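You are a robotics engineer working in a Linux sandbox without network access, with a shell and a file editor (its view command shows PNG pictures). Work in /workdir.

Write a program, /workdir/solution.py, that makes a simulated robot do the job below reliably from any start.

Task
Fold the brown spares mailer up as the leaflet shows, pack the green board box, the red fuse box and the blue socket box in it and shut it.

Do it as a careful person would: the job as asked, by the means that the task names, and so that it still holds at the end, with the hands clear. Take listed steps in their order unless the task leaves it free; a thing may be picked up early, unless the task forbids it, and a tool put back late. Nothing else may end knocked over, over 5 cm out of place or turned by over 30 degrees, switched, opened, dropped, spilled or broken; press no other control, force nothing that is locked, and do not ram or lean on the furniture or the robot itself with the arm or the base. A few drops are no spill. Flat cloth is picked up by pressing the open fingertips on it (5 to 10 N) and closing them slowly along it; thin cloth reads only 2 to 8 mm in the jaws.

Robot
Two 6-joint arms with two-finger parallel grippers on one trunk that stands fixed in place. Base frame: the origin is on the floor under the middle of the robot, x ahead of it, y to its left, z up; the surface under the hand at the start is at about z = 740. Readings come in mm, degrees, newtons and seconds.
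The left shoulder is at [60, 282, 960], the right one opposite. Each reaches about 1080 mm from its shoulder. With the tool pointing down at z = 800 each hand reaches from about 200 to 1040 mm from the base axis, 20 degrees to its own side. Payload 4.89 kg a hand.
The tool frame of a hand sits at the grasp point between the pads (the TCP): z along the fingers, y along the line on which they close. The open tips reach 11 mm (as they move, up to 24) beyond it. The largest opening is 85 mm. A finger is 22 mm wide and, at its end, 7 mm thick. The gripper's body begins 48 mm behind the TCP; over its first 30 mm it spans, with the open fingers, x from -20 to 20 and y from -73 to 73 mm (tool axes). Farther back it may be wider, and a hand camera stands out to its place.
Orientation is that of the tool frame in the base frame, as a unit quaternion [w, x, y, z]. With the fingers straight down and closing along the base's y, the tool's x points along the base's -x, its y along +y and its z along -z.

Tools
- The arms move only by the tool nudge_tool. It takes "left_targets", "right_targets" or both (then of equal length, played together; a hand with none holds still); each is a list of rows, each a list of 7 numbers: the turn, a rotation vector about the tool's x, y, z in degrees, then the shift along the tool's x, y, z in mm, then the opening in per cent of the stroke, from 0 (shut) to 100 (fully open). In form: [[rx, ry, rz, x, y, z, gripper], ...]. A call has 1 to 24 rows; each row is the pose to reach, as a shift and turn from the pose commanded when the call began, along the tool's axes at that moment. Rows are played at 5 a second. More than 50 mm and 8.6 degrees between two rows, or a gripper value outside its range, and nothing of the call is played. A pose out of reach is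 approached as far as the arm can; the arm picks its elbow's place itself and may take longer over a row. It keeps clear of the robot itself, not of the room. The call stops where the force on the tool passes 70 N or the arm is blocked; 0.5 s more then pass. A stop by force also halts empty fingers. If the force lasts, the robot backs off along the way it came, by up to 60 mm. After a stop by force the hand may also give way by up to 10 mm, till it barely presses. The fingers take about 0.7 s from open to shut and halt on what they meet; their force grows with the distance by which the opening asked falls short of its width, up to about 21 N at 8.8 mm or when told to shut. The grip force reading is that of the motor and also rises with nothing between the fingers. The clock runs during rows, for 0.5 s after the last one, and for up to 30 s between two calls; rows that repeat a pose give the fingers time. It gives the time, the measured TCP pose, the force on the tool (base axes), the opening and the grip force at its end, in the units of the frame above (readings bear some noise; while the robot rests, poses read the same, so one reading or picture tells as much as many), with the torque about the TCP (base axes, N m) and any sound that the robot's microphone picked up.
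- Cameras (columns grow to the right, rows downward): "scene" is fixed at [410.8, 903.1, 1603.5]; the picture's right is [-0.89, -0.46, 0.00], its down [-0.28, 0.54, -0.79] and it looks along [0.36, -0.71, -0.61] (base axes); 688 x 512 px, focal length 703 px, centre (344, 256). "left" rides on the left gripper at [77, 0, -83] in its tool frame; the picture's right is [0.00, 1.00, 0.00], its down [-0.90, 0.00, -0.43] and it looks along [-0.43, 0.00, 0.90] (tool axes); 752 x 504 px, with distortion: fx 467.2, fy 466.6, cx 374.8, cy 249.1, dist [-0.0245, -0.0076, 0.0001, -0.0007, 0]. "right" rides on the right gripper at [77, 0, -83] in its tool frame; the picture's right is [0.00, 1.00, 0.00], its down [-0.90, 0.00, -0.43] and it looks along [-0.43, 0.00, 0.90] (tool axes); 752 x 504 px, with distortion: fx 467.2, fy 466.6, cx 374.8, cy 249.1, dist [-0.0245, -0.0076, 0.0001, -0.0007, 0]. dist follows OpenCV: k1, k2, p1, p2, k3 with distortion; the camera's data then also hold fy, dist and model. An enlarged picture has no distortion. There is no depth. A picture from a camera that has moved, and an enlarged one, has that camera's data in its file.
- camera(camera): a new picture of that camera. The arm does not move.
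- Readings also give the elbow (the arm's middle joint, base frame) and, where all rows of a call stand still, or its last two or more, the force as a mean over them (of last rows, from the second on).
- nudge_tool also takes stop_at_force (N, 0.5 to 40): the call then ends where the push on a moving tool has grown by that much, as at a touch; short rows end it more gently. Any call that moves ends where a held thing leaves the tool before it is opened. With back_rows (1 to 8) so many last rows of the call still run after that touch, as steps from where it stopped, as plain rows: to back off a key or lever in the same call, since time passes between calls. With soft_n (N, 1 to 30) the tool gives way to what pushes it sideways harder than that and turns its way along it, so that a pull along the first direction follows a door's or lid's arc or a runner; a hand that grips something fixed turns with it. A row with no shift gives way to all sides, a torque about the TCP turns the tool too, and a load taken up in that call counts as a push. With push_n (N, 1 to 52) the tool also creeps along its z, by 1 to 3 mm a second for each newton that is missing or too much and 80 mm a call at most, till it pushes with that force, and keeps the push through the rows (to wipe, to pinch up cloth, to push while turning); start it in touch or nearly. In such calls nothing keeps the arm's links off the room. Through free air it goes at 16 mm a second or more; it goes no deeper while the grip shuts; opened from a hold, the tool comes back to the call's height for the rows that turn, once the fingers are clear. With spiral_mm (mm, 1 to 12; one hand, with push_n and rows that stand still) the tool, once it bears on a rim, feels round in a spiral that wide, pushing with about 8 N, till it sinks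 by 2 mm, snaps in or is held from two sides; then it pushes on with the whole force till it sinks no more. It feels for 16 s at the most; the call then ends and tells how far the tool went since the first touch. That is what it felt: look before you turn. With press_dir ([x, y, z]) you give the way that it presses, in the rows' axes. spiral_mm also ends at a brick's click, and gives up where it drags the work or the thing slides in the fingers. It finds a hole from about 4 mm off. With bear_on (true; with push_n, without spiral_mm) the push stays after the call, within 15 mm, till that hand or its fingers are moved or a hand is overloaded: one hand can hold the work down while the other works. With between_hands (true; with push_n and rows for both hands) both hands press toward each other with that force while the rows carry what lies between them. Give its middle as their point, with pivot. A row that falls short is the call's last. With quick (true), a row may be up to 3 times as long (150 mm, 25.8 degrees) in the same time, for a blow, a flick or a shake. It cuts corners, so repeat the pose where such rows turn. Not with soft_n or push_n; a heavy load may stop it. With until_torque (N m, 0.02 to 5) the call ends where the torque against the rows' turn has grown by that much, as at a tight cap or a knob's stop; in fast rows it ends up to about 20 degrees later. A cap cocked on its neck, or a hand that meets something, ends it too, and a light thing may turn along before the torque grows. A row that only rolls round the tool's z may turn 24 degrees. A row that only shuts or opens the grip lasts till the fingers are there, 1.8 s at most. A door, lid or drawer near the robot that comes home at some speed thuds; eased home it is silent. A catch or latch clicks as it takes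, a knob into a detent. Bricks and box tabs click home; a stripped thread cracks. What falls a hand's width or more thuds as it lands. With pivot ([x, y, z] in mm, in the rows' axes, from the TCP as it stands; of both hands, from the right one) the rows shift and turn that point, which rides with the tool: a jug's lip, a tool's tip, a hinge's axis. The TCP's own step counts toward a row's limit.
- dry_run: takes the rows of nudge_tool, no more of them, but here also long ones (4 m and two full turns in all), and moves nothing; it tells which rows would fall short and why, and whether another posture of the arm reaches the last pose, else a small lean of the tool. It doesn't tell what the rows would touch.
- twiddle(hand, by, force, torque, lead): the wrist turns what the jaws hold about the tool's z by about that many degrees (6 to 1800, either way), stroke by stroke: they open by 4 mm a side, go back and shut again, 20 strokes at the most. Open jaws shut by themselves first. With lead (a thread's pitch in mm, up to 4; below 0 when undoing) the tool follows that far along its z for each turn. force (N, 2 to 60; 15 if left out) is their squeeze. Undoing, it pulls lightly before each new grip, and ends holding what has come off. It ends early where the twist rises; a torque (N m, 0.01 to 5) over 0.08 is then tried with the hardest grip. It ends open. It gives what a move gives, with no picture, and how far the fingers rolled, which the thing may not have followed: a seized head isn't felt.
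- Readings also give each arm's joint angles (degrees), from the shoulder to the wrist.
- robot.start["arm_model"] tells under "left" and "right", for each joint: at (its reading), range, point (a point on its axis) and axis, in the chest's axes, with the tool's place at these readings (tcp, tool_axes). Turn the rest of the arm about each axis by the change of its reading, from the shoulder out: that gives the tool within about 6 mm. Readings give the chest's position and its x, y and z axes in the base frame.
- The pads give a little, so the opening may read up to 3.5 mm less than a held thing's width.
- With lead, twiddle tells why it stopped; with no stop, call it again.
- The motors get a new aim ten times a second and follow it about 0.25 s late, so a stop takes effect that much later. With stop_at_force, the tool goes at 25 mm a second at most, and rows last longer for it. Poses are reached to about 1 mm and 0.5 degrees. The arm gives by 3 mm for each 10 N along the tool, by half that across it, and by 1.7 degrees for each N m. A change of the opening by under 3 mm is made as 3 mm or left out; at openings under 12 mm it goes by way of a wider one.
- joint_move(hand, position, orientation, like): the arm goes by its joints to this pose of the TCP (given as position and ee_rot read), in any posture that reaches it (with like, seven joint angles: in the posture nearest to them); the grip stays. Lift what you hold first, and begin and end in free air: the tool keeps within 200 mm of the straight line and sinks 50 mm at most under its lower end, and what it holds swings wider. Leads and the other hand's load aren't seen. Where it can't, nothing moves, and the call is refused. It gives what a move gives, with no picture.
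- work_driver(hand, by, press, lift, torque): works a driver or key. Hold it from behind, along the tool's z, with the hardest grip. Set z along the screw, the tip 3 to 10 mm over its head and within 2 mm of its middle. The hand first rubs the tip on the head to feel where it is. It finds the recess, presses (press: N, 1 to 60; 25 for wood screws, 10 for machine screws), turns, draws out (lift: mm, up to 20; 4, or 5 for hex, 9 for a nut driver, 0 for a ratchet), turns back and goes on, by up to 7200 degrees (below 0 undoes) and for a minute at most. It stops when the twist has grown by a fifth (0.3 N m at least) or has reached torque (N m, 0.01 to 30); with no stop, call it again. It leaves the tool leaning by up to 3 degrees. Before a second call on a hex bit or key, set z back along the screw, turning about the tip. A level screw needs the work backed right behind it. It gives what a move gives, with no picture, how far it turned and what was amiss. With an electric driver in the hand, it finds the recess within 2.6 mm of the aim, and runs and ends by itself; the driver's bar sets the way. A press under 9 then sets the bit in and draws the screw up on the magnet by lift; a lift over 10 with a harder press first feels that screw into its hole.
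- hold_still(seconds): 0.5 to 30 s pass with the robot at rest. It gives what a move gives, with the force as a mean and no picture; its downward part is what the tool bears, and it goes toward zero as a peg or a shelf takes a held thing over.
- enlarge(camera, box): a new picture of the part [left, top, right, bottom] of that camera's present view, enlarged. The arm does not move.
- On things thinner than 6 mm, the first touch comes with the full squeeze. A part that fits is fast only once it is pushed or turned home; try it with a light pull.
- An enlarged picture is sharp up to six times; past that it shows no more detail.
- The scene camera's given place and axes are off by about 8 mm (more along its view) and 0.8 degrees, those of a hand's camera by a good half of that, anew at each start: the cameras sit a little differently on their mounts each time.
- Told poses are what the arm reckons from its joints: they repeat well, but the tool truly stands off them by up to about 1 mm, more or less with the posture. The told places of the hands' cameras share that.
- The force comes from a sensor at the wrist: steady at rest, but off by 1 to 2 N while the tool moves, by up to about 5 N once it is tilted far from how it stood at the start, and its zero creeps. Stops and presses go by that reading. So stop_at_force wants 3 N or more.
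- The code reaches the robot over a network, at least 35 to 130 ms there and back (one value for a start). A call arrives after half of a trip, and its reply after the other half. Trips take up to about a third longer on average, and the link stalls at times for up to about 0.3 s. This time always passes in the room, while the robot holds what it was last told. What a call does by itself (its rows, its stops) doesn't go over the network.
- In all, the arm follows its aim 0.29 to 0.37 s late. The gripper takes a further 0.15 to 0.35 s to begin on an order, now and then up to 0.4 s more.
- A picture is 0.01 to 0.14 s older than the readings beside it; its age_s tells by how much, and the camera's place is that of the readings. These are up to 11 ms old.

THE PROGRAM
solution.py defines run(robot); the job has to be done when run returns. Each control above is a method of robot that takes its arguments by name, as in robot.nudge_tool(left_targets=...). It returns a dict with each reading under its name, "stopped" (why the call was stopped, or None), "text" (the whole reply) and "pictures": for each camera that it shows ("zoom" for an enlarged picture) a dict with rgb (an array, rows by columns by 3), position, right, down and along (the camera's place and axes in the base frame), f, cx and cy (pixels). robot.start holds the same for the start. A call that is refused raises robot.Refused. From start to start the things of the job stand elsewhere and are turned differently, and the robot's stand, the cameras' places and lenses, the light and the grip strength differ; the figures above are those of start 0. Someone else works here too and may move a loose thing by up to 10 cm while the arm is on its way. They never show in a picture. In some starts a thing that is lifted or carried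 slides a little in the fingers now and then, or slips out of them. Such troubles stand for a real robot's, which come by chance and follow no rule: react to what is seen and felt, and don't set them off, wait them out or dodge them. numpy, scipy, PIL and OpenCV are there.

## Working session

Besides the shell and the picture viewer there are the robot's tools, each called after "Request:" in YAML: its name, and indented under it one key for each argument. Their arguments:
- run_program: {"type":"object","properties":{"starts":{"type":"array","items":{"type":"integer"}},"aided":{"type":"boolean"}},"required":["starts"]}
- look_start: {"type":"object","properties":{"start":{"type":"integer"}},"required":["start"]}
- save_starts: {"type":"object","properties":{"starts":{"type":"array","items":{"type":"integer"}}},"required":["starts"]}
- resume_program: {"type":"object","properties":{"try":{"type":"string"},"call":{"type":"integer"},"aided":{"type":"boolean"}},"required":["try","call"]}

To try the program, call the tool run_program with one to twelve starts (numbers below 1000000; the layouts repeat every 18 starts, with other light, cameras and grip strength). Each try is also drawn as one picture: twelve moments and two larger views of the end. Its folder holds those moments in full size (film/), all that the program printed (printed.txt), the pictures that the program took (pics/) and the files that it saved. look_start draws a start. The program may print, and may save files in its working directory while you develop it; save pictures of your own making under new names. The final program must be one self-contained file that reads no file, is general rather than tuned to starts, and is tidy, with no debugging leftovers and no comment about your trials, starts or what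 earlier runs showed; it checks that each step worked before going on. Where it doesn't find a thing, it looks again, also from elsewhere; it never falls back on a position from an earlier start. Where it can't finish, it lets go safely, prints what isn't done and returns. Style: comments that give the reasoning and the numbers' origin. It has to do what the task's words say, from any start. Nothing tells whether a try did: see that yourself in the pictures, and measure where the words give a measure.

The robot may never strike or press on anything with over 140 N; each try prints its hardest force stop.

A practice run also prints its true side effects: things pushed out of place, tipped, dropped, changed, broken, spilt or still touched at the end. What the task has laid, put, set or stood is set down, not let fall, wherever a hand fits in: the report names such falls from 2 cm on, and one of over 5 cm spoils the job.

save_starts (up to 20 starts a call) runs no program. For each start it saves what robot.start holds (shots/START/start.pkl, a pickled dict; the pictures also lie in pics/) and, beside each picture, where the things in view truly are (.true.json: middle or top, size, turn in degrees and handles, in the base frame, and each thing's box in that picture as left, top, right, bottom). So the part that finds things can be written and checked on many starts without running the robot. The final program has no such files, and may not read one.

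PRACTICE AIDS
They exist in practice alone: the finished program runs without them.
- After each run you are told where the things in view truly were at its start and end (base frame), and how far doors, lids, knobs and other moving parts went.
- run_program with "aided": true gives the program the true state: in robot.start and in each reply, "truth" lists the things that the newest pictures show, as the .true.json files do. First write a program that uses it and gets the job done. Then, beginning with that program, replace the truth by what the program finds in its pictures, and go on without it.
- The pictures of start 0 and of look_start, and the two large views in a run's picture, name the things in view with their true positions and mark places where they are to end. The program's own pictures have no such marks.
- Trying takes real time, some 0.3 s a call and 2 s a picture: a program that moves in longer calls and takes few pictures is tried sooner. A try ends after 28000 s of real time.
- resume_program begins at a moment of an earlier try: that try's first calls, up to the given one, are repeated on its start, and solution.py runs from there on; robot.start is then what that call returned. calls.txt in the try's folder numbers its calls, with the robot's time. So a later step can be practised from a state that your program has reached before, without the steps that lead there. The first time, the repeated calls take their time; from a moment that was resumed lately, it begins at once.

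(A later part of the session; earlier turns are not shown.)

```bash
cd /workdir; ls; ls dev; cat dev/mk.sh; wc -l dev/p*.py
```

```text
__pycache__
dev
pics
runs
shots
solution.py
start0
dbg.py
e1.py
e2.py
ed.py
f.sh
g.sh
geo.py
ik.py
l.sh
lay.py
lib0.py
lib1.py
m.py
marg.py
mk.sh
mockpark.py
off.py
p1_base.py
p2_vision.py
p3_hands.py
p4_job.py
p5_run.py
roll.py
roll2.py
s1.py
s2.py
sheet.py
sum.py
util.py
vis.py
#!/bin/bash
# mk.sh [final] ; env: FROM="RUN step" UNTIL=step OMIT="a b" EXTRA=file
cd /workdir/dev; cat p1_base.py p2_vision.py p3_hands.py p4_job.py p5_run.py > /workdir/solution.py
if [ "$1" != final ]; then
python3 - >> /workdir/solution.py <<P
import os,glob,base64,sys,re
f=os.environ.get('FROM','').split(); r=None
if f:
    d=glob.glob('/workdir/runs/%s*'%f[0])[0]; r=(f[1],base64.b64encode(open(d+'/state_%s.pkl'%f[1],'rb').read()).decode())
    print(os.path.basename(d),[l.strip() for l in open(d+'/log.txt') if l.startswith('===== '+f[1])],file=sys.stderr)
print('RESUME=%r; UNTIL=%r; OMIT=%r'%(r,os.environ.get('UNTIL'),os.environ.get('OMIT','').split()))
P
[ -n "$EXTRA" ] && cat $EXTRA >> /workdir/solution.py
cat dbg.py >> /workdir/solution.py
fi
python3 -m py_compile /workdir/solution.py
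  163 dev/p1_base.py
  314 dev/p2_vision.py
  124 dev/p3_hands.py
  802 dev/p4_job.py
   22 dev/p5_run.py
 1425 total
```

```bash
cd /workdir; cat dev/p1_base.py dev/p2_vision.py
```

```text
"""Fold the spares mailer, pack three boxes in it and shut it.

Flat card cannot be pinched off a bench, so the blank is slid to the bench's
front edge, where a finger gets under its panels.  One hand holds while the
other folds.  Card springs back to a good half of the angle it was held at, so
whatever must stand by itself is overfolded and held for some seconds.

Lengths are in mm, angles in degrees.  The mailer's frame has its origin on the
bench under the middle of the floor panel, X to the right along the long walls,
Y toward the lid and Z up.  A side is +1 (right) or -1 (left); each hand works
on its own side, so most moves are written once and mirrored.
"""
import math
import re
from collections import namedtuple
from contextlib import suppress
from functools import partial

import cv2
import numpy as np
from scipy.optimize import least_squares
from scipy.spatial.transform import Rotation

BENCH_Z = 740.0                      # from the robot's description
SIDES = (-1, 1)
HAND = {-1: "left", 1: "right"}
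DOWN, FRONT, RIGHT = (0, 0, -1), (0, -1, 0), (1, 0, 0)
OPEN = 85.0                          # the jaws' stroke


class GiveUp(Exception):
    """A step failed and cannot be mended."""


# ------------------------------------------------------------------ geometry

def sind(a):
    return math.sin(math.radians(a))


def cosd(a):
    return math.cos(math.radians(a))


def wrap(a, period=360):
    return (a + period / 2) % period - period / 2


def unit(v):
    v = np.asarray(v, float)
    return v / np.linalg.norm(v, axis=-1, keepdims=True)


def turn(axis, angle):
    return cv2.Rodrigues(unit(axis) * math.radians(angle))[0]


def lean(side, angle):
    """Direction of fingers whose wrist leans out to that side."""
    return np.array([-side * sind(angle), 0, -cosd(angle)])


def tip_reach(width):
    """How far the tips stand beyond the TCP: 24 mm shut, 11 mm open, on a 57 mm link."""
    return math.sqrt(57 ** 2 - (width / 2 - 6) ** 2) - 32.7


Pose = namedtuple("Pose", "tcp axes width")


class Frame:
    """A place and heading on the bench."""

    def __init__(self, x, y, yaw):
        self.x, self.y, self.yaw = float(x), float(y), float(yaw)
        self.origin = np.array([x, y, BENCH_Z], float)
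        self.axes = turn((0, 0, 1), yaw)

    def world(self, points):
        return np.asarray(points, float) @ self.axes.T + self.origin

    def local(self, points):
        return (np.asarray(points, float) - self.origin) @ self.axes

    def moved(self, dx, dy, dyaw=0):
        return Frame(*self.world((dx, dy, 0))[:2], self.yaw + dyaw)

    def pose(self, tip, along, camera=FRONT, width=0):
        """Hand pose from the point between the fingertips, the fingers'
        direction and the side on which the hand's camera stands out."""
        z = unit(along)
        x = unit(np.asarray(camera, float) - z * (z @ camera))
        axes = self.axes @ np.column_stack([x, np.cross(z, x), z])
        return Pose(self.world(tip) - axes[:, 2] * tip_reach(width), axes, width)


# --------------------------------------------------------------- the mailer
# The die-cut's outline and creases, measured in pictures of the flat blank.

CARD = 3.0                           # thickness; creases hinge in its middle
WALL_Y, SIDE_X, EAR_X, WING_X = 54.0, 93.0, 90.0, 82.0
WALL_TOP, LID_LENGTH = 62.5, 104.7
BALANCE_Y = 56.0                     # centre of the flat blank's area

Panel = namedtuple("Panel", "parent crease axis outline")


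def rectangle(x0, x1, y0, y1):
    return [(x0, y0), (x1, y0), (x1, y1), (x0, y1)]


def die_cut():
    """The panels by name, each after the one it hangs on."""
    tuck = [(78.5, 219.7), (78.5, 256), (75.8, 266), (68.5, 273.3), (58.5, 276)]
    ear = [(90, 57.5), (138, 57), (140.5, 60), (140.5, 98), (115, 112), (90, 113)]
    wing = [(82, 117.5), (97, 121), (110, 130), (122, 143), (135, 164), (135, 195), (82, 213)]
    panels = {
        "floor": Panel(None, None, None, rectangle(-93, 93, -54, 54)),
        "front": Panel("floor", (0, -54), (-1, 0, 0), rectangle(-90.5, 90.5, -115, -54)),
        "back": Panel("floor", (0, 54), (1, 0, 0), rectangle(-90.5, 90.5, 54, 115)),
        "lid": Panel("back", (0, 115), (1, 0, 0), rectangle(-82.5, 82.5, 115, 219.7)),
        "tuck": Panel("lid", (0, 219.7), (1, 0, 0), tuck + [(-x, y) for x, y in tuck[::-1]]),
    }
    for side in SIDES:
        for name, parent, outline in (
                ("front ear", "front", [(x, -y) for x, y in ear]),
                ("back ear", "back", ear),
                ("outer", "floor", rectangle(93, 154.3, -55, 55)),
                ("top", ("outer", side), rectangle(154.3, 161.1, -54, 54)),
                ("inner", ("top", side), [(161.1, -52.5), (221, -49), (221, 49), (161.1, 52.5)]),
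                ("wing", "lid", wing)):
            panels[name, side] = Panel(parent, (side * outline[0][0], 0), (0, -side, 0),
                                       [(side * x, y) for x, y in outline])
    return panels


PANELS = die_cut()


def folded(frame, angles):
    """Each panel's (axes, origin) in the base frame with the creases at these angles."""
    places = {}
    for name, panel in PANELS.items():
        if panel.parent is None:
            places[name] = frame.axes, frame.world((0, 0, CARD / 2))
            continue
        axes, origin = places[panel.parent]
        crease = np.array([*panel.crease, 0])
        bend = turn(panel.axis, angles.get(name, 0))
        places[name] = axes @ bend, origin + axes @ (crease - bend @ crease)
    return places


# Colours are told by differences of the logs of red, green and blue, which shade leaves
# alone: the weights, the value that the colour gives, and a test that rules others out.
Colour = namedtuple("Colour", "weights contrast foreign limit")
BROWN = Colour((1, 0, -1), 0.41, (1, 0, -1), 0.75)

Item = namedtuple("Item", "name size colour")
GREEN = Item("green board box", (75, 46, 16), Colour((-1, 1, 0), 0.8, (0, -1, 1), -0.05))
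RED = Item("red fuse box", (50, 34, 16), Colour((1, -1.5, 0.5), 1.0, (0, 1, -1), 0.4))
BLUE = Item("blue socket box", (55, 36, 16), Colour((-1, 0, 1), 0.9, (0, 1, -1), 0.0))
ITEMS = (GREEN, RED, BLUE)


# -------------------------------------------------------------------- seeing
# Things are found by laying a model's silhouette over the pictures.  A model is
# a list of slabs; a "shape" is a function from a few numbers to such a list.

Slab = namedtuple("Slab", "axes origin outline thickness")


def mailer_slabs(frame, angles):
    return [Slab(*place, PANELS[name].outline, CARD) for name, place in folded(frame, angles).items()]


def item_slabs(item, frame, foot=0):
    length, width, height = item.size
    outline = rectangle(-length / 2, length / 2, -width / 2, width / 2)
    return [Slab(frame.axes, frame.world((0, 0, foot + height / 2)), outline, height)]


def corners(slab):
    """The outline on both faces, in the base frame."""
    flat = np.array(slab.outline, float) @ slab.axes[:, :2].T + slab.origin
    return np.concatenate([flat + face * slab.thickness / 2 * slab.axes[:, 2] for face in (-1, 1)])


def finger_hulls(pose):
    """Generous convex hulls round both fingers and their links, in the base frame."""
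    tip, gap = tip_reach(pose.width) + 1, pose.width / 2
    profile = ((gap - 2, tip, 13), (gap + 10, tip, 13), (gap + 17, tip - 12, 13), (gap + 35, tip - 50, 15),
               (gap - 2, tip - 45, 15))
    return [np.array([(a * x, sign * y, z) for y, z, x in profile for a in (-1, 1)]) @ pose.axes.T + pose.tcp
            for sign in (-1, 1)]


class View:
    """A hand camera's picture, as logs of red, green and blue relative to grey."""

    def __init__(self, picture, pose, mount):
        self.mount = mount           # correction of the told place; shared by a camera's views
        self.told = np.array(picture["position"], float)
        self.axes = np.column_stack([picture[key] for key in ("right", "down", "along")])
        self.focal = np.array([picture["f"], picture.get("fy", picture["f"])], float)
        self.centre = np.array([picture["cx"], picture["cy"]], float)
        lens = np.vstack([np.column_stack([np.diag(self.focal), self.centre]), (0, 0, 1)])
        distortion = np.array(picture.get("dist", np.zeros(5)), float)
        rgb = cv2.undistort(np.asarray(picture["rgb"], np.float32), lens, distortion)

        free = cv2.undistort(np.full(rgb.shape[:2], 255, np.uint8), lens, distortion) == 255
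        self.free = (free & ~self.cover(finger_hulls(pose), free.shape)).astype(np.float32)

        # Adding 8 grey levels keeps the logs of dark pixels calm.  Bench and floor are
        # grey and less brown than card, so the least brown fifth gives the colour cast.
        logs = np.log(cv2.GaussianBlur(rgb, (0, 0), 0.7) + 8)
        pixels = logs[self.free > 0][::7]
        brown = pixels @ BROWN.weights
        self.logs = logs - np.median(pixels[abs(brown - np.percentile(brown, 20)) < 0.1], axis=0)

    def project(self, points, mount=None):
        mount = self.mount if mount is None else mount
        seen = ((points - self.told) @ self.axes - mount[:3]) @ cv2.Rodrigues(np.radians(mount[3:]))[0]
        return self.centre + self.focal * seen[..., :2] / np.maximum(seen[..., 2:], 10)

    def cover(self, bodies, shape, scale=1):
        """Mask of the pixels that these convex bodies hide."""
        mask = np.zeros(shape, np.uint8)
        for body in bodies:
            hull = cv2.convexHull(np.round(self.project(body) * (8 / scale)).astype(np.int32))
            cv2.fillConvexPoly(mask, hull, 1, shift=3)
        return mask > 0

    def share(self, colour):
        """How fully each pixel has that colour: 0 for grey, 1 for the pure colour."""
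        strength = self.logs @ np.array(colour.weights, np.float32) / colour.contrast
        foreign = self.logs @ np.array(colour.foreign, np.float32) > colour.limit
        return np.where(foreign, 0, np.clip(strength, 0, 1.2)).astype(np.float32)

    def plan(self, image, points):
        """The image sampled at base-frame points, and whether each is in free view."""
        pixels = self.project(points)
        return sample(image, pixels), sample(self.free, pixels) > 0.99


def sample(image, pixels):
    pixels = np.asarray(pixels, np.float32)
    return cv2.remap(image, pixels[..., 0], pixels[..., 1], cv2.INTER_LINEAR)


def outline_points(slabs, spacing):
    """Points along the slabs' outlines: slab index, place and edge direction in the slab."""
    index, places, ways = [], [], []
    for i, slab in enumerate(slabs):
        for a, b in zip(slab.outline, [*slab.outline[1:], slab.outline[0]]):
            a, b = np.array([*a, 0.0]), np.array([*b, 0.0])
            count = max(1, round(np.linalg.norm(b - a) / spacing))
            index += [i] * count
            places += [a + (b - a) * (k + 0.5) / count for k in range(count)]
            ways += [unit(b - a)] * count
    return np.array(index), np.array(places), np.array(ways)


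def placed(slabs, index, places):
    axes, origins = np.array([s.axes for s in slabs]), np.array([s.origin for s in slabs])
    return np.einsum("nij,nj->ni", axes[index], places) + origins[index]


def silhouette(view, slabs, spacing):
    """Outline points with background beside them: index, place, pixel and outward normal."""
    index, places, ways = outline_points(slabs, spacing)
    pixels = view.project(placed(slabs, index, places))
    along = view.project(placed(slabs, index, places + ways)) - pixels
    across = unit(along[:, ::-1] * (1, -1) + 1e-9)
    to_face = np.outer([slabs[i].thickness / 2 for i in index], (0, 0, 1))
    face_shift = view.project(placed(slabs, index, places + to_face)) - pixels
    # Either side of an edge may be the outer one; the face lying farther out bounds it.
    normals = np.concatenate([across, -across])
    outer_face = np.sign(np.sum(normals * np.tile(face_shift, (2, 1)), axis=1))
    index = np.tile(index, 2)
    places = np.tile(places, (2, 1)) + np.tile(to_face, (2, 1)) * outer_face[:, None]
    pixels = view.project(placed(slabs, index, places))
    hidden = view.cover([corners(s) for s in slabs], view.free.shape).astype(np.float32)
    beside = pixels[:, None] + normals[:, None] * np.array([2.5, 5, 8])[:, None]
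    within = pixels[:, None] + normals[:, None] * np.array([-6, 0, 6])[:, None]
    keep = (sample(hidden, beside).max(axis=1) < 0.3) & (sample(view.free, within).min(axis=1) > 0.99)
    return index[keep], places[keep], pixels[keep], normals[keep]


def edge_offsets(share, pixels, normals, reach):
    """How far along each normal the colour ends, in pixels; NaN where it doesn't within reach."""
    if not len(pixels):
        return np.zeros(0)
    steps = np.arange(-reach - 3, reach + 3.1, 0.5)
    profiles = sample(share, pixels[:, None] + normals[:, None] * steps[:, None])
    drops = profiles[:, :-8] - profiles[:, 8:]                  # over 4 pixels
    best = np.argmax(drops * (1 - 0.3 * abs(steps[4:-4]) / reach), axis=1).clip(2, drops.shape[1] - 3)
    window = np.take_along_axis(profiles, best[:, None] + np.arange(-2, 11), axis=1)
    slopes = np.maximum(window[:, :-1] - window[:, 1:], 0) ** 2 + 1e-9
    offsets = steps[best + 4] + slopes @ np.arange(-2.75, 3, 0.5) / slopes.sum(axis=1)
    return np.where(window[:, 2] - window[:, 10] > 0.35, offsets, np.nan)


def overlay(views, shape, colour):
    """A function that counts where a shape and the colour disagree, at a third of the resolution."""
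    small = [(view, view.share(colour)[::3, ::3] > 0.5, view.free[::3, ::3] > 0) for view in views]

    def disagreement(values):
        bodies = [corners(slab) for slab in shape(values)]
        return sum(np.count_nonzero((view.cover(bodies, free.shape, 3) ^ coloured) & free)
                   for view, coloured, free in small)
    return disagreement


def descend(cost, values, steps):
    """Pattern search; crude, but it finds its way from far off."""
    values, lowest = np.array(values, float), cost(values)
    for scale in (1, 0.5, 0.25, 0.125):
        improved = True
        while improved:
            improved = False
            for change in np.concatenate([np.diag(steps), -np.diag(steps)]) * scale:
                trial = cost(values + change)
                if trial < lowest:
                    values, lowest, improved = values + change, trial, True
    return lowest, values


def refine(views, shape, colour, values, spreads, mounts=(), spacing=6):
    """Pulls the shape's silhouette onto the colour's edges.  Returns its numbers and the
    share of the silhouette that then lies on an edge.  Mounts given are adjusted too."""
    shares = [view.share(colour) for view in views]
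    count = len(values)
    prior = np.concatenate([values, np.zeros(6 * len(mounts))])
    spreads = np.concatenate([spreads, *[MOUNT_SPREAD] * len(mounts)])
    numbers = np.concatenate([values, *mounts])

    def adopt(numbers):
        for mount, value in zip(mounts, numbers[count:].reshape(-1, 6)):
            mount[:] = value
        return shape(numbers[:count])

    def match(reach):
        slabs, matches, total = adopt(numbers), [], 0
        for view, share in zip(views, shares):
            index, places, pixels, normals = silhouette(view, slabs, spacing)
            offsets = edge_offsets(share, pixels, normals, reach)
            found = abs(offsets) <= reach
            targets = pixels + normals * offsets[:, None]
            matches.append((view, index[found], places[found], targets[found], normals[found]))
            total += len(index)
        return matches, sum(len(m[1]) for m in matches) / max(total, 20)

    def misses(numbers, matches):
        slabs = adopt(numbers)
        return np.concatenate([(numbers - prior) / spreads] + [
            np.sum((view.project(placed(slabs, index, places)) - targets) * normals, axis=1)
            for view, index, places, targets, normals in matches])

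    for reach in (16, 8, 4):
        numbers = least_squares(misses, numbers, args=(match(reach)[0],), loss="cauchy", x_scale=spreads,
                                f_scale=reach / 4, diff_step=1e-6, ftol=1e-4, max_nfev=20).x
    return numbers[:count], match(3)[1]


# The told place of a hand's camera is off by about 4.5 mm and 0.5 degrees.
MOUNT_SPREAD = np.array([4.5, 4.5, 4.5, 0.5, 0.5, 0.5])


def bench_grid(height, cell):
    """Points over all the bench that the arms can reach."""
    x, y = np.meshgrid(np.arange(300, 1200, cell), np.arange(-750, 750, cell), indexing="ij")
    return np.stack([x, y, np.full(x.shape, BENCH_Z + height)], axis=-1)


def blobs(views, colour, height, cell):
    """Patches of the colour at that height, largest first, as arrays of (x, y).  What
    stands higher or lies on the floor falls elsewhere in each view and drops out."""
    points = bench_grid(height, cell)
    votes = np.zeros(points.shape[:2])
    for view in views:
        share, free = view.plan(view.share(colour), points)
        votes += np.where(share > 0.5, 1, -1) * free
    mask = cv2.morphologyEx((votes > 0).astype(np.uint8), cv2.MORPH_CLOSE, np.ones((7, 7), np.uint8))
    count, labels, stats, _ = cv2.connectedComponentsWithStats(mask)
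    order = sorted(range(1, count), key=lambda i: -stats[i, cv2.CC_STAT_AREA])
    return [points[labels == i][:, :2] for i in order[:30]]


def find_mailer(views, angles, guess=None, loose=(), mounts=()):
    """The mailer's frame, its angles with the loose ones measured, and how well that fits (0 to 1)."""
    def state(values):
        return Frame(*values[:3]), {**angles, **dict(zip(loose, values[3:]))}

    def shape(values):
        return mailer_slabs(*state(values))

    bends = [angles.get(name, 0) for name in loose]
    cost = overlay(views, shape, BROWN)
    if guess is None:
        patches = blobs(views, BROWN, CARD, 4)
        if not patches:
            return None, angles, 0
        middle = patches[0].mean(axis=0)
        frames = [Frame(*middle, yaw).moved(0, -BALANCE_Y) for yaw in range(-180, 180, 20)]
        starts = [[f.x, f.y, f.yaw, *bends] for f in frames]
    else:
        starts = [[guess.x, guess.y, guess.yaw, *bends]]
    steps = [16, 16, 8] + [16] * len(loose)
    values = min((descend(cost, start, steps) for start in starts), key=lambda result: result[0])[1]
    values, fit = refine(views, shape, BROWN, values, steps, mounts)
    return *state(values), fit


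def flap_angle(views, frame, angles, name):
    """The angle at which a flap's outline lies best on edges of light and shade."""
    def edginess(angle):
        slab = [Slab(*folded(frame, {**angles, name: angle})[name], PANELS[name].outline, CARD)]
        index, places, ways = outline_points(slab, 3)
        total = 0
        for view, light in zip(views, lights):
            pixels = view.project(placed(slab, index, places))
            along = unit(view.project(placed(slab, index, places + ways)) - pixels + 1e-9)
            across = along[:, None, ::-1] * (1, -1) * np.arange(-3, 4)[:, None]
            profiles = sample(light, pixels[:, None] + across)
            total += np.minimum(abs(profiles[:, 2:] - profiles[:, :-2]).max(axis=1), 0.25).mean()
        return total

    lights = [view.logs.mean(axis=2) for view in views]
    return max(range(-4, 130, 2), key=edginess)


def find_item(views, item, foot=0):
    """Frame of the box (X along its length) lying flat at that height, or None."""
    length, width, height = item.size
    best, best_fit = None, 0.6
    for patch in blobs(views, item.colour, foot + height / 2, 2):
        (x, y), sides, angle = cv2.minAreaRect(patch.astype(np.float32))
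        if not (0.6 * length < max(sides) < length + 35 and 0.6 * width < min(sides) < width + 35):
            continue
        for yaw in (angle, angle + 90):
            values, fit = refine(views, lambda v: item_slabs(item, Frame(*v), foot), item.colour,
                                 [x, y, yaw], [10, 10, 20], spacing=3)
            # Half hidden by a finger, a box fits crosswise as well as lengthwise.
            outline = corners(*item_slabs(item, Frame(*values), foot))[None]
            if fit > best_fit and any(view.plan(view.free, outline)[1].all() for view in views):
                best, best_fit = Frame(*values), fit
    return best


def find_bench_edge(views, near):
    """A frame on the bench's front edge with Y pointing across the bench, or None.

    The edge shows as a pale rim against the top.  Of all lines that pass between the
    robot and the point given, it is the one along which that step adds up highest."""
    along, across = np.meshgrid(np.arange(-450, 450, 10), np.arange(-400, 20, 1.0))
    grid = np.stack([along, across, 0 * along], axis=-1)
    images = [(view, np.where(cv2.dilate(view.share(BROWN), np.ones((15, 15))) < 0.5, view.logs.mean(axis=2), np.nan))
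              for view in views]

    def best_line(yaw, gap):
        frame = Frame(*near[:2], yaw)
        points = frame.world(grid)
        total = np.zeros(len(across) - gap)
        for view, light in images:
            brightness, free = view.plan(light, points)
            steps = np.clip(brightness[:-gap] - brightness[gap:], -0.08, 0.08)
            total += np.nansum(steps * (free[:-gap] & free[gap:]), axis=1)
        return total.max(), frame.moved(0, across[total.argmax() + gap // 2, 0])

    def strongest(yaws, gap):
        return max((best_line(yaw, gap) for yaw in yaws), key=lambda line: line[0])

    _, rough = strongest(range(-160, -20), 6)
    strength, edge = strongest(rough.yaw + np.linspace(-1, 1, 21), 4)
    # A clear step adds 0.08 for each 10 mm of line in each view.
    return edge if strength > 0.08 * 50 else None
```

```bash
cd /workdir; cat dev/p3_hands.py; sed -n 1,330p dev/p4_job.py
```

```text
# -------------------------------------------------------------------- moving

class Blocked(Exception):
    """A move met something that it should not have."""


def between(a, b, part):
    swing = Rotation.from_matrix(a.axes.T @ b.axes).as_rotvec()
    return Pose(a.tcp + (b.tcp - a.tcp) * part, a.axes @ cv2.Rodrigues(swing * part)[0], b.width)


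def apart(a, b):
    """Distance and angle between two poses."""
    return np.linalg.norm(b.tcp - a.tcp), math.degrees(Rotation.from_matrix(a.axes.T @ b.axes).magnitude())


def jaws(pose, width):
    """The same wrist pose with another opening."""
    return pose._replace(width=width)


def backed(pose, distance):
    return pose._replace(tcp=pose.tcp - pose.axes[:, 2] * distance)


def raised(pose, height):
    return pose._replace(tcp=pose.tcp + (0, 0, height))


class Hands:
    """Moves the arms through absolute poses.  The robot wants each row relative to the
    pose last commanded, which in contact is not the one measured, so that is tracked."""

    def __init__(self, robot):
        self.robot = robot
        self.reply = robot.start
        self.aims = {side: self.pose(side) for side in SIDES}
        self.mounts = {side: np.zeros(6) for side in SIDES}
        self.heard = ""

    def pose(self, side):
        name = HAND[side]
        w, x, y, z = self.reply[name + "_ee_rot"]
        return Pose(np.array(self.reply[name + "_position"], float),
                    Rotation.from_quat([x, y, z, w]).as_matrix(),
                    min(max(self.reply[name + "_grip_width"], 0), OPEN))

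    def force(self, side):
        return np.array(self.reply[HAND[side] + "_wrist_force"], float)

    def rows(self, side, poses):
        aim = self.aims[side]
        return [[*Rotation.from_matrix(aim.axes.T @ pose.axes).as_rotvec(degrees=True).tolist(),
                 *((pose.tcp - aim.tcp) @ aim.axes).tolist(), float(100 * pose.width / OPEN)]
                for pose in poses]

    def divided(self, paths, step):
        """The paths cut into rows of at most step mm and 8 degrees, in time with each other."""
        tracks = {side: [self.aims[side]] for side in paths}
        for i in range(max(map(len, paths.values()))):
            legs = {side: (tracks[side][-1], path[min(i, len(path) - 1)]) for side, path in paths.items()}
            gaps = np.array([apart(*leg) for leg in legs.values()])
            count = max(1, math.ceil((gaps / (step, 8)).max() - 1e-6))
            for side, leg in legs.items():
                tracks[side] += [between(*leg, (k + 1) / count) for k in range(count)]
        return {side: track[1:] for side, track in tracks.items()}

    def move(self, paths, step=40, touch=None, laden=False):
        """Plays a list of poses for each side given.  With touch (N) it ends at a
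        contact and returns whether there was one; else a contact raises Blocked."""
        tracks = self.divided(paths, step)
        options = {"stop_at_force": touch} if touch else {}
        while any(tracks.values()):
            played = {side: track[:24] for side, track in tracks.items()}
            self.reply = self.robot.nudge_tool(
                **{HAND[side] + "_targets": self.rows(side, poses) for side, poses in played.items()}, **options)
            self.heard += " ".join(re.findall(r"heard:.*", self.reply["text"]))
            stopped = "a pose is out of reach" if "out of reach" in self.reply["text"] else self.reply["stopped"]
            if not stopped:
                self.aims.update({side: poses[-1] for side, poses in played.items()})
                tracks = {side: track[24:] for side, track in tracks.items()}
                continue
            # A stop makes both hands aim at where they are, so one that pressed lets up.
            intended, self.aims = self.aims, {s: jaws(self.pose(s), self.aims[s].width) for s in SIDES}
            if touch and "force" in stopped:
                return True
            if laden or "left the tool" not in stopped:
                raise Blocked(stopped)
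            # Card that slides off a finger counts as a lost hold: carry on from the next row.
            lags = sum(np.array([np.dot(apart(self.aims[side], pose), (1, 2)) for pose in poses])
                       for side, poses in played.items())
            rest = min(int(np.argmin(lags)) + 1, len(lags) - 1)
            tracks = self.divided({s: tracks[s][rest:] if s in tracks else [intended[s]] for s in SIDES}, 40)
        return False

    def reaches(self, side, poses):
        reply = self.robot.dry_run(**{HAND[side] + "_targets": self.rows(side, poses)})
        return "every row is in reach" in reply["text"]

    def wait(self, seconds):
        self.reply = self.robot.hold_still(seconds=seconds)

    def view(self, side):
        """A picture from that hand, which hangs in free air, where its aim can be checked."""
        pose = self.pose(side)
        if np.any(np.array(apart(pose, self.aims[side])) > (1.5, 0.7)):
            self.aims[side] = jaws(pose, self.aims[side].width)
        picture = self.robot.camera(camera=HAND[side])["pictures"][HAND[side]]
        return View(picture, pose, self.mounts[side])

    def let_go(self):
        """Opens the fingers a little and draws them back, whatever they were doing."""
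        for side in SIDES:
            # Jaws that stand wider than asked, and wider than any card, hold a box.
            if self.pose(side).width > max(30, self.aims[side].width + 6):
                with suppress(Blocked):
                    self.move({side: [raised(self.aims[side], -100)]}, step=3, touch=4, laden=True)
            pose = self.pose(side)
            loose = jaws(pose, min(pose.width + 16, OPEN))
            if pose.tcp[2] < BENCH_Z + 240:
                with suppress(Blocked):
                    self.move({side: [loose] * 4 + [backed(loose, 80), raised(backed(loose, 80), 60)]}, step=15)


# ------------------------------------------------------------------- the job

ROBOT = Frame(0, 0, -90)             # the robot's own place, with Y ahead as in the mailer's frame
ARM_BASE = {-1: np.array([60, 420]), 1: np.array([60, -420])}
EASY_REACH = 840                     # from there; a hand pointing down gets to about 900 mm
CARRY = 26                           # a carried box clears a lying one (16 mm) and no more

# Where each box goes, the side it is gripped across (along X) and how far the hand leans to
# the front to pass the lid.  All stay clear of where the wings and the tuck come down.
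Slot = namedtuple("Slot", "x y span tilt")
SLOTS = {GREEN: Slot(-38, 0, 46, 6), RED: Slot(36, -25, 50, 0), BLUE: Slot(36, 20, 55, 14)}
Grip = namedtuple("Grip", "side turn span tilt")

LID_HINGE = np.array([20, 55, WALL_TOP])    # where the right hand works on it, beside the front wall's notch


def grip_pose(frame, grip):
    """Jaws across the frame's X with the tips' lower corner 4 mm over the box's foot."""
    return frame.pose((0, 10 * sind(grip.tilt), 4 + 11 * sind(grip.tilt)),
                      (0, sind(grip.tilt), -cosd(grip.tilt)), FRONT, grip.span)


def viewpoint(frame, side, bearing=90, pitch=42, distance=420, target=(0, 20, 50)):
    """Hand pose whose camera sees the target from that bearing (0 is the front) and that
    far off the vertical.  The camera is tilted by 25.5 degrees on the hand; 5 degrees
    more keep the target clear of the fingers at the picture's bottom."""
    out = np.array([side * sind(bearing), -cosd(bearing), 0])
    tilt = pitch + 5 - 25.5
    axes = frame.pose(target, -out * sind(tilt) + np.multiply(DOWN, cosd(tilt)), out).axes
    camera = frame.world(target + distance * (out * sind(pitch) - np.multiply(DOWN, cosd(pitch))))
    return Pose(camera - axes @ (77, 0, -83), axes, OPEN)


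def resting(side):
    """Out of the other hand's way."""
    return ROBOT.pose((side * 400, 520, 290), DOWN, FRONT, OPEN)


def stages(first, last, step):
    """From first to last, both included, in steps of about that size."""
    return np.linspace(first, last, max(2, round(abs(last - first) / step) + 1))


def distance_to(outline, point):
    return -cv2.pointPolygonTest(np.array(outline, np.float32), tuple(map(float, point[:2])), True)


def lid_finger(frame, side, x, y, z):
    """A shut hand that leans far out to its side, to get under the lid."""
    return frame.pose((side * x, y, z), lean(side, 55))


def flap_push(angle, radius, gap):
    """Fingertip place behind a flap: (along its flat position, toward where it folds).
    The leaning tip, 22 by 13 mm, covers 11 mm of the one way and 5 mm of the other."""
    behind = np.array([sind(angle), -cosd(angle)])
    return radius * np.array([cosd(angle), sind(angle)]) + behind * (CARD / 2 + gap + abs(behind) @ (5, 11))


class Job:
    def __init__(self, robot):
        self.hands = Hands(robot)
        self.move = self.hands.move
        self.box = None              # the mailer's frame
        self.angles = {}             # its creases; flat where not named
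        self.edge = None             # the bench's front edge
        self.station = None          # where it is being worked on
        self.home = None             # where it is to be shut
        self.places = {}             # each item's frame when last seen
        self.lifter = -1             # the side whose hand lifts the lid

    # ---------------------------------------------------------------- looking

    def views(self, poses):
        self.move({side: [pose] for side, pose in poses.items()})
        return [self.hands.view(side) for side in poses]

    def rest(self):
        """Hands out of each other's way, and wrists in the middle of their range."""
        self.move({side: [resting(side)] for side in SIDES})

    def survey_views(self, ahead, aside):
        return self.views({s: ROBOT.pose((s * aside, ahead, 330), DOWN, FRONT, OPEN) for s in SIDES})

    def survey(self):
        """Finds the blank and the bench's edge.  Seen from the front and from both sides,
        the blank's known outline also tells how the cameras truly sit on the hands."""
        mounts = list(self.hands.mounts.values())
        for ahead, aside in ((600, 200), (540, 160), (640, 300)):
            for mount in mounts:
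                mount[:] = 0
            views = self.survey_views(ahead, aside)
            box, _, fit = find_mailer(views, {}, mounts=mounts)
            if fit < 0.7:
                continue
            x, y, _ = ROBOT.local(box.world((0, BALANCE_Y, 0)))
            for bearing in (90, 35):
                views += self.views({s: viewpoint(ROBOT, s, bearing, target=(x, min(y, 760), 50)) for s in SIDES})
            self.box, _, fit = find_mailer(views, {}, box, mounts=mounts)
            self.edge = find_bench_edge(views, self.box.world((0, BALANCE_Y, 0)))
            if fit > 0.85 and self.edge:
                break
        else:
            raise GiveUp("the flat mailer or the bench's edge is not to be found")

        # Both arms work best straight ahead, and no nearer than 580 mm.
        def awkwardness(frame):
            return abs(frame.y) + 3 * max(0, 580 - math.hypot(frame.x, frame.y))
        self.station = min((self.edge.moved(x, 15) for x in range(-600, 600, 10)), key=awkwardness)
        # Wings and lid take all the reach of both arms, so for them the mailer must stand square
        # to the robot; on a bench that stands askew its corners then need more room to the edge.
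        askew = abs(wrap(self.edge.yaw - ROBOT.yaw))
        self.home = Frame(*self.station.moved(0, 55 + 1.4 * askew).origin[:2], ROBOT.yaw)

    def look(self, loose=()):
        """Measures the mailer's place and the loose creases.  From the sides, front and
        back wall stand out against the bench; ears and wings mostly against other card."""
        walls = [name for name in loose if name in ("front", "back", "lid")]
        flaps = [name for name in loose if name not in ("front", "back")]
        for bearing, distance in ((90, 420), (65, 480), (40, 480)):
            views = self.views({s: viewpoint(self.station, s, bearing, distance=distance) for s in SIDES})
            for guess in (self.box, None):
                box, angles, fit = find_mailer(views, self.angles, guess, walls)
                if fit > 0.7:
                    angles.update({name: flap_angle(views, box, angles, name) for name in flaps})
                    self.box, self.angles = box, angles
                    return views
        raise GiveUp("the mailer is not to be found in the shape that it should have")

    def achieve(self, what, step, loose, done, tries=3):
        """Does a step and looks at the result, until that is good."""
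        for _ in range(tries):
            try:
                step()
            except Blocked:
                self.hands.let_go()
            self.look(loose)
            if done():
                return
        raise GiveUp(what)

    # ------------------------------------------------- the blank to the edge

    def drag_frames(self):
        """The blank's way: first to the edge, and only there round, clear of what stands behind.
        On the spot the tips would slip on it; it turns easily while it slides, in small circles."""
        start, end = (f.world((0, BALANCE_Y, 0)) for f in (self.box, self.station))
        swing = wrap(self.station.yaw - self.box.yaw)
        laps = 1 + int(abs(swing) / 25)
        way = [(*(start + (end - start) * part)[:2], self.box.yaw) for part in stages(0, 1, 0.1)]
        for phase in stages(0, 360 * laps, 30):
            middle = self.station.world((15 * sind(phase), BALANCE_Y + 15 - 15 * cosd(phase), 0))
            way.append((*middle[:2], self.box.yaw + swing * phase / (360 * laps)))
        return [Frame(*middle).moved(0, -BALANCE_Y) for middle in way]

    def drag_blank(self):
        """Card grips a fingertip better than it does the bench, so two tips steer it."""
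        frames = self.drag_frames()
        middle = self.box.world((0, BALANCE_Y, 0))
        side = -1 if middle[1] + self.station.y > 60 else 1
        # The tips stand 50 mm from their middle, and both need bench under them.
        middle += self.edge.axes[:, 1] * max(0, 62 - self.edge.local(middle)[1])
        spot = self.box.local(middle)[:2]
        # The blank follows only two thirds of the tips' turn, so they turn the more.
        # Halfway through, the wrist stands as it does when at rest.
        halfway = (frames[0].yaw + frames[-1].yaw) / 2

        def tips(frame, height):
            heading = ROBOT.yaw + 1.4 * (frame.yaw - halfway)
            return Frame(*frame.moved(*spot).origin[:2], heading).pose((0, 0, height), DOWN, FRONT, OPEN)

        watch = viewpoint(ROBOT, -side, 60, distance=520, target=ROBOT.local(middle))
        self.rest()
        self.move({side: [tips(self.box, 200), tips(self.box, 25)], -side: [watch]})
        self.move({side: [tips(self.box, 0)]}, step=3, touch=5)
        # Had someone moved the blank meanwhile, this way could lead it off the bench.
        pinned, _, fit = find_mailer([self.hands.view(-side)], {}, self.box)
        self.move({-side: [resting(-side)]})
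        if fit > 0.5 and np.linalg.norm(pinned.origin - self.box.origin) < 15:
            self.move({side: [tips(self.box, -3)]}, step=3)
            self.move({side: [tips(frame, -3) for frame in frames]}, step=10)
            self.box = self.station
        self.move({side: [raised(self.hands.aims[side], 200), resting(side)]})

    def at_station(self):
        x, y, _ = self.station.local(self.box.origin)
        return abs(x) < 25 and abs(y) < 5 and abs(wrap(self.box.yaw - self.station.yaw)) < 2

    def place_blank(self):
        self.achieve("the blank does not slide to the bench's edge", self.drag_blank, (), self.at_station, tries=7)
        self.clear_bench(fetch=True)

    # ------------------------------------------------------- front and back

    def press(self, side, x, y, z):
        """A shut hand that leans out to its side; aimed below the card it presses with about 30 N."""
        return self.box.pose((side * x, y, z), lean(side, 45))

    def fold_back(self):
        """The lid serves as the back wall's lever."""
        lifter, holder = self.lifter, -self.lifter

        def under(x, y, z):
            return lid_finger(self.box, lifter, x, y, z)

        def behind(angle, x=None):
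            x = x or np.interp(angle, (20, 70), (60, 40))
            return under(x, WALL_Y + 190 * cosd(angle), CARD / 2 + 190 * sind(angle))

        def swing(first, last):
            self.move({lifter: [behind(angle) for angle in stages(first, last, 5)]})

        if self.angles.get("back", 0) < 15:
            # Pressing the overhanging front tips the tuck up, and a finger slips under it.
            self.move({holder: [self.press(holder, 25, -100, z) for z in (60, 15)],
                       lifter: [under(120, 249, 120), under(110, 249, 14)]})
            self.move({holder: [self.press(holder, 25, -100, -13)]}, step=4)
            self.move({lifter: [under(60, 249, 14)]}, step=10)
            self.move({holder: [self.press(holder, 25, -100, 25)]}, step=5)
            # Held down close to it, the back crease is the one that breaks.
            self.move({holder: [self.press(holder, 10, 5, 30)]})
            self.move({holder: [self.press(holder, 10, 5, -6)]}, step=5)
            swing(10, 70)
            swing(70, 25)
            self.move({holder: [self.press(holder, 10, 5, 25)]})
        else:
            self.move({lifter: [raised(behind(25, 200), 120), behind(8, 200), behind(8)]})
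        # The lid now sweeps over the floor, so the other hand holds a side panel.
        self.move({holder: [self.press(holder, 150, 5, 25)]})
        self.move({holder: [self.press(holder, 150, 5, -8)]}, step=5)
        swing(25, 145)
        self.hands.wait(12)
        swing(145, 65)
        self.move({lifter: [under(200, 170, 200), under(220, -40, 240)],
                   holder: [self.press(holder, 150, 5, 40), self.press(holder, 200, -40, 160)]})
        self.angles["back"] = 80

    def fold_front(self):
        """The wall overhangs the bench, so a fingertip gets under it."""
        pusher, holder = -1, 1

        def swung(swing, y, z, x=15):
            # The place is that of the tip's upper corner; the tip measures 22 by 13 mm.
            heading = turn((0, 0, pusher), swing)
            corner = heading @ (pusher * 6.5, 11 * cosd(45), 11 * sind(45))
            return self.box.pose((pusher * x, y, z) - corner, heading @ (0, 1, -1), heading @ FRONT)

        # The wrist swings out to its side as far as it must to clear the robot's body.
        swing = next((swing for swing in (0, 15, 30) if self.hands.reaches(
            pusher, [swung(swing, -140, 100, 120), swung(swing, -150, -22)])), 40)
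        push = partial(swung, swing)

        def behind(angle):
            return push(-WALL_Y - 48 * cosd(angle) - CARD / 2 * sind(angle),
                        48 * sind(angle) + CARD / 2 * (1 - cosd(angle)))

        self.move({holder: [self.press(holder, 130, -5, 130), self.press(holder, 20, 5, 40)],
                   pusher: [push(-140, 100, 120), push(-140, -12)]})
        self.move({holder: [self.press(holder, 20, 5, -8)]}, step=5)
        self.move({pusher: [push(-105, -12)] + [behind(angle) for angle in stages(0, 140, 10)]}, step=10)
        self.hands.wait(9)
        self.move({pusher: [behind(angle) for angle in stages(140, 60, 10)] + [push(-120, 80)]}, step=10)
        self.move({holder: [self.press(holder, 20, 5, 100), self.press(holder, 130, -30, 180)],
                   pusher: [push(-130, 140, 100)]})
        self.angles["front"] = 80

    def raise_walls(self):
        self.achieve("the back wall does not stay up", self.fold_back, ["back"],
                     lambda: self.angles["back"] > 72)
        self.achieve("the front wall does not stay up", self.fold_front, ["back", "front"],
                     lambda: self.angles["front"] > 72)

    # ------------------------------------------------------------------ ears

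    def fold_ear(self, side, end):
        """Sweeps the back (end 1) or front (end -1) ear in.  The front wall is held upright."""
        wall, tilt = (self.angles["back"], 58) if end > 0 else (90, 50)

        def behind(angle, gap=0, radius=None, out=0, up=0):
            radius = radius or np.interp(angle, (40, 80, 140), (35, 30, 40))
            height = np.interp(angle, (0, 100), (28, 22))
            x, inward = flap_push(angle, radius, gap)
            # At the back the wrist swings forward, to pass under the lid's wing.
            bearing = np.interp(angle, (40, 110), (0, 20 if end > 0 else 0))
            heading = turn((0, 0, -side), bearing)
            return self.box.pose((side * (EAR_X + x + out), end * (WALL_Y + height * cosd(wall) - inward * sind(wall)),
                                  CARD / 2 + height * sind(wall) + inward * cosd(wall) + up),
                                 heading @ lean(side, tilt), heading @ FRONT)

        self.move({side: [behind(0, 14, out=70, up=60), behind(0, 14, out=35, up=10), behind(0, 14)]})
        self.move({side: [behind(angle) for angle in stages(0, 155, 10)]}, step=10)
        self.hands.wait(5)
        self.move({side: [behind(angle, radius=40) for angle in stages(155, 70, 15)]
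                   + [behind(70, radius=45, out=50, up=30)]}, step=12)
        self.angles["back ear" if end > 0 else "front ear", side] = 88

    def fold_ears(self, side):
        """The other hand pinches the front wall.  That also lets it set the mailer where
        the side panels' front corners overhang the bench well."""
        holder = -side

        def pinch(y, width):
            return self.box.pose((holder * 25, y, 25), lean(holder, 30), (holder, 0, 0), width)

        around = -WALL_Y - 25 * cosd(self.angles["front"])
        self.move({holder: [backed(pinch(around, 50), 90), pinch(around, 50)]})
        self.move({holder: [pinch(-WALL_Y, 0)] * 5}, step=5)
        self.fold_ear(side, 1)
        self.fold_ear(side, -1)
        self.box = self.station.moved(self.station.local(self.box.origin)[0], -5)
        self.move({holder: [pinch(-WALL_Y, 0)]}, step=3)
        self.move({holder: [pinch(-WALL_Y, 50)] * 3 + [pinch(around, 50), backed(pinch(around, 50), 100)],
                   side: [raised(self.hands.aims[side], 80)]})

    def turn_ears_in(self):
        for side in (1, -1):
            ears = [("front ear", side), ("back ear", side)]
            self.achieve("the ears do not stay in", lambda: self.fold_ears(side), ["back", "front", *ears],
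                         lambda: all(self.angles[ear] > 70 for ear in ears))

    # ------------------------------------------------------------ side walls

    def ear_pinch(self, side, height, width=0):
        """Pinch over the gap between a side's ears, with the pads' middle (18.5 mm behind the
        tips) at that height.  The hand leans to the front to pass the lid's wing."""
        along = np.array([0, sind(35), -cosd(35)])
        return self.box.pose((side * EAR_X, 0, height) + 18.5 * along, along, FRONT, width)
```

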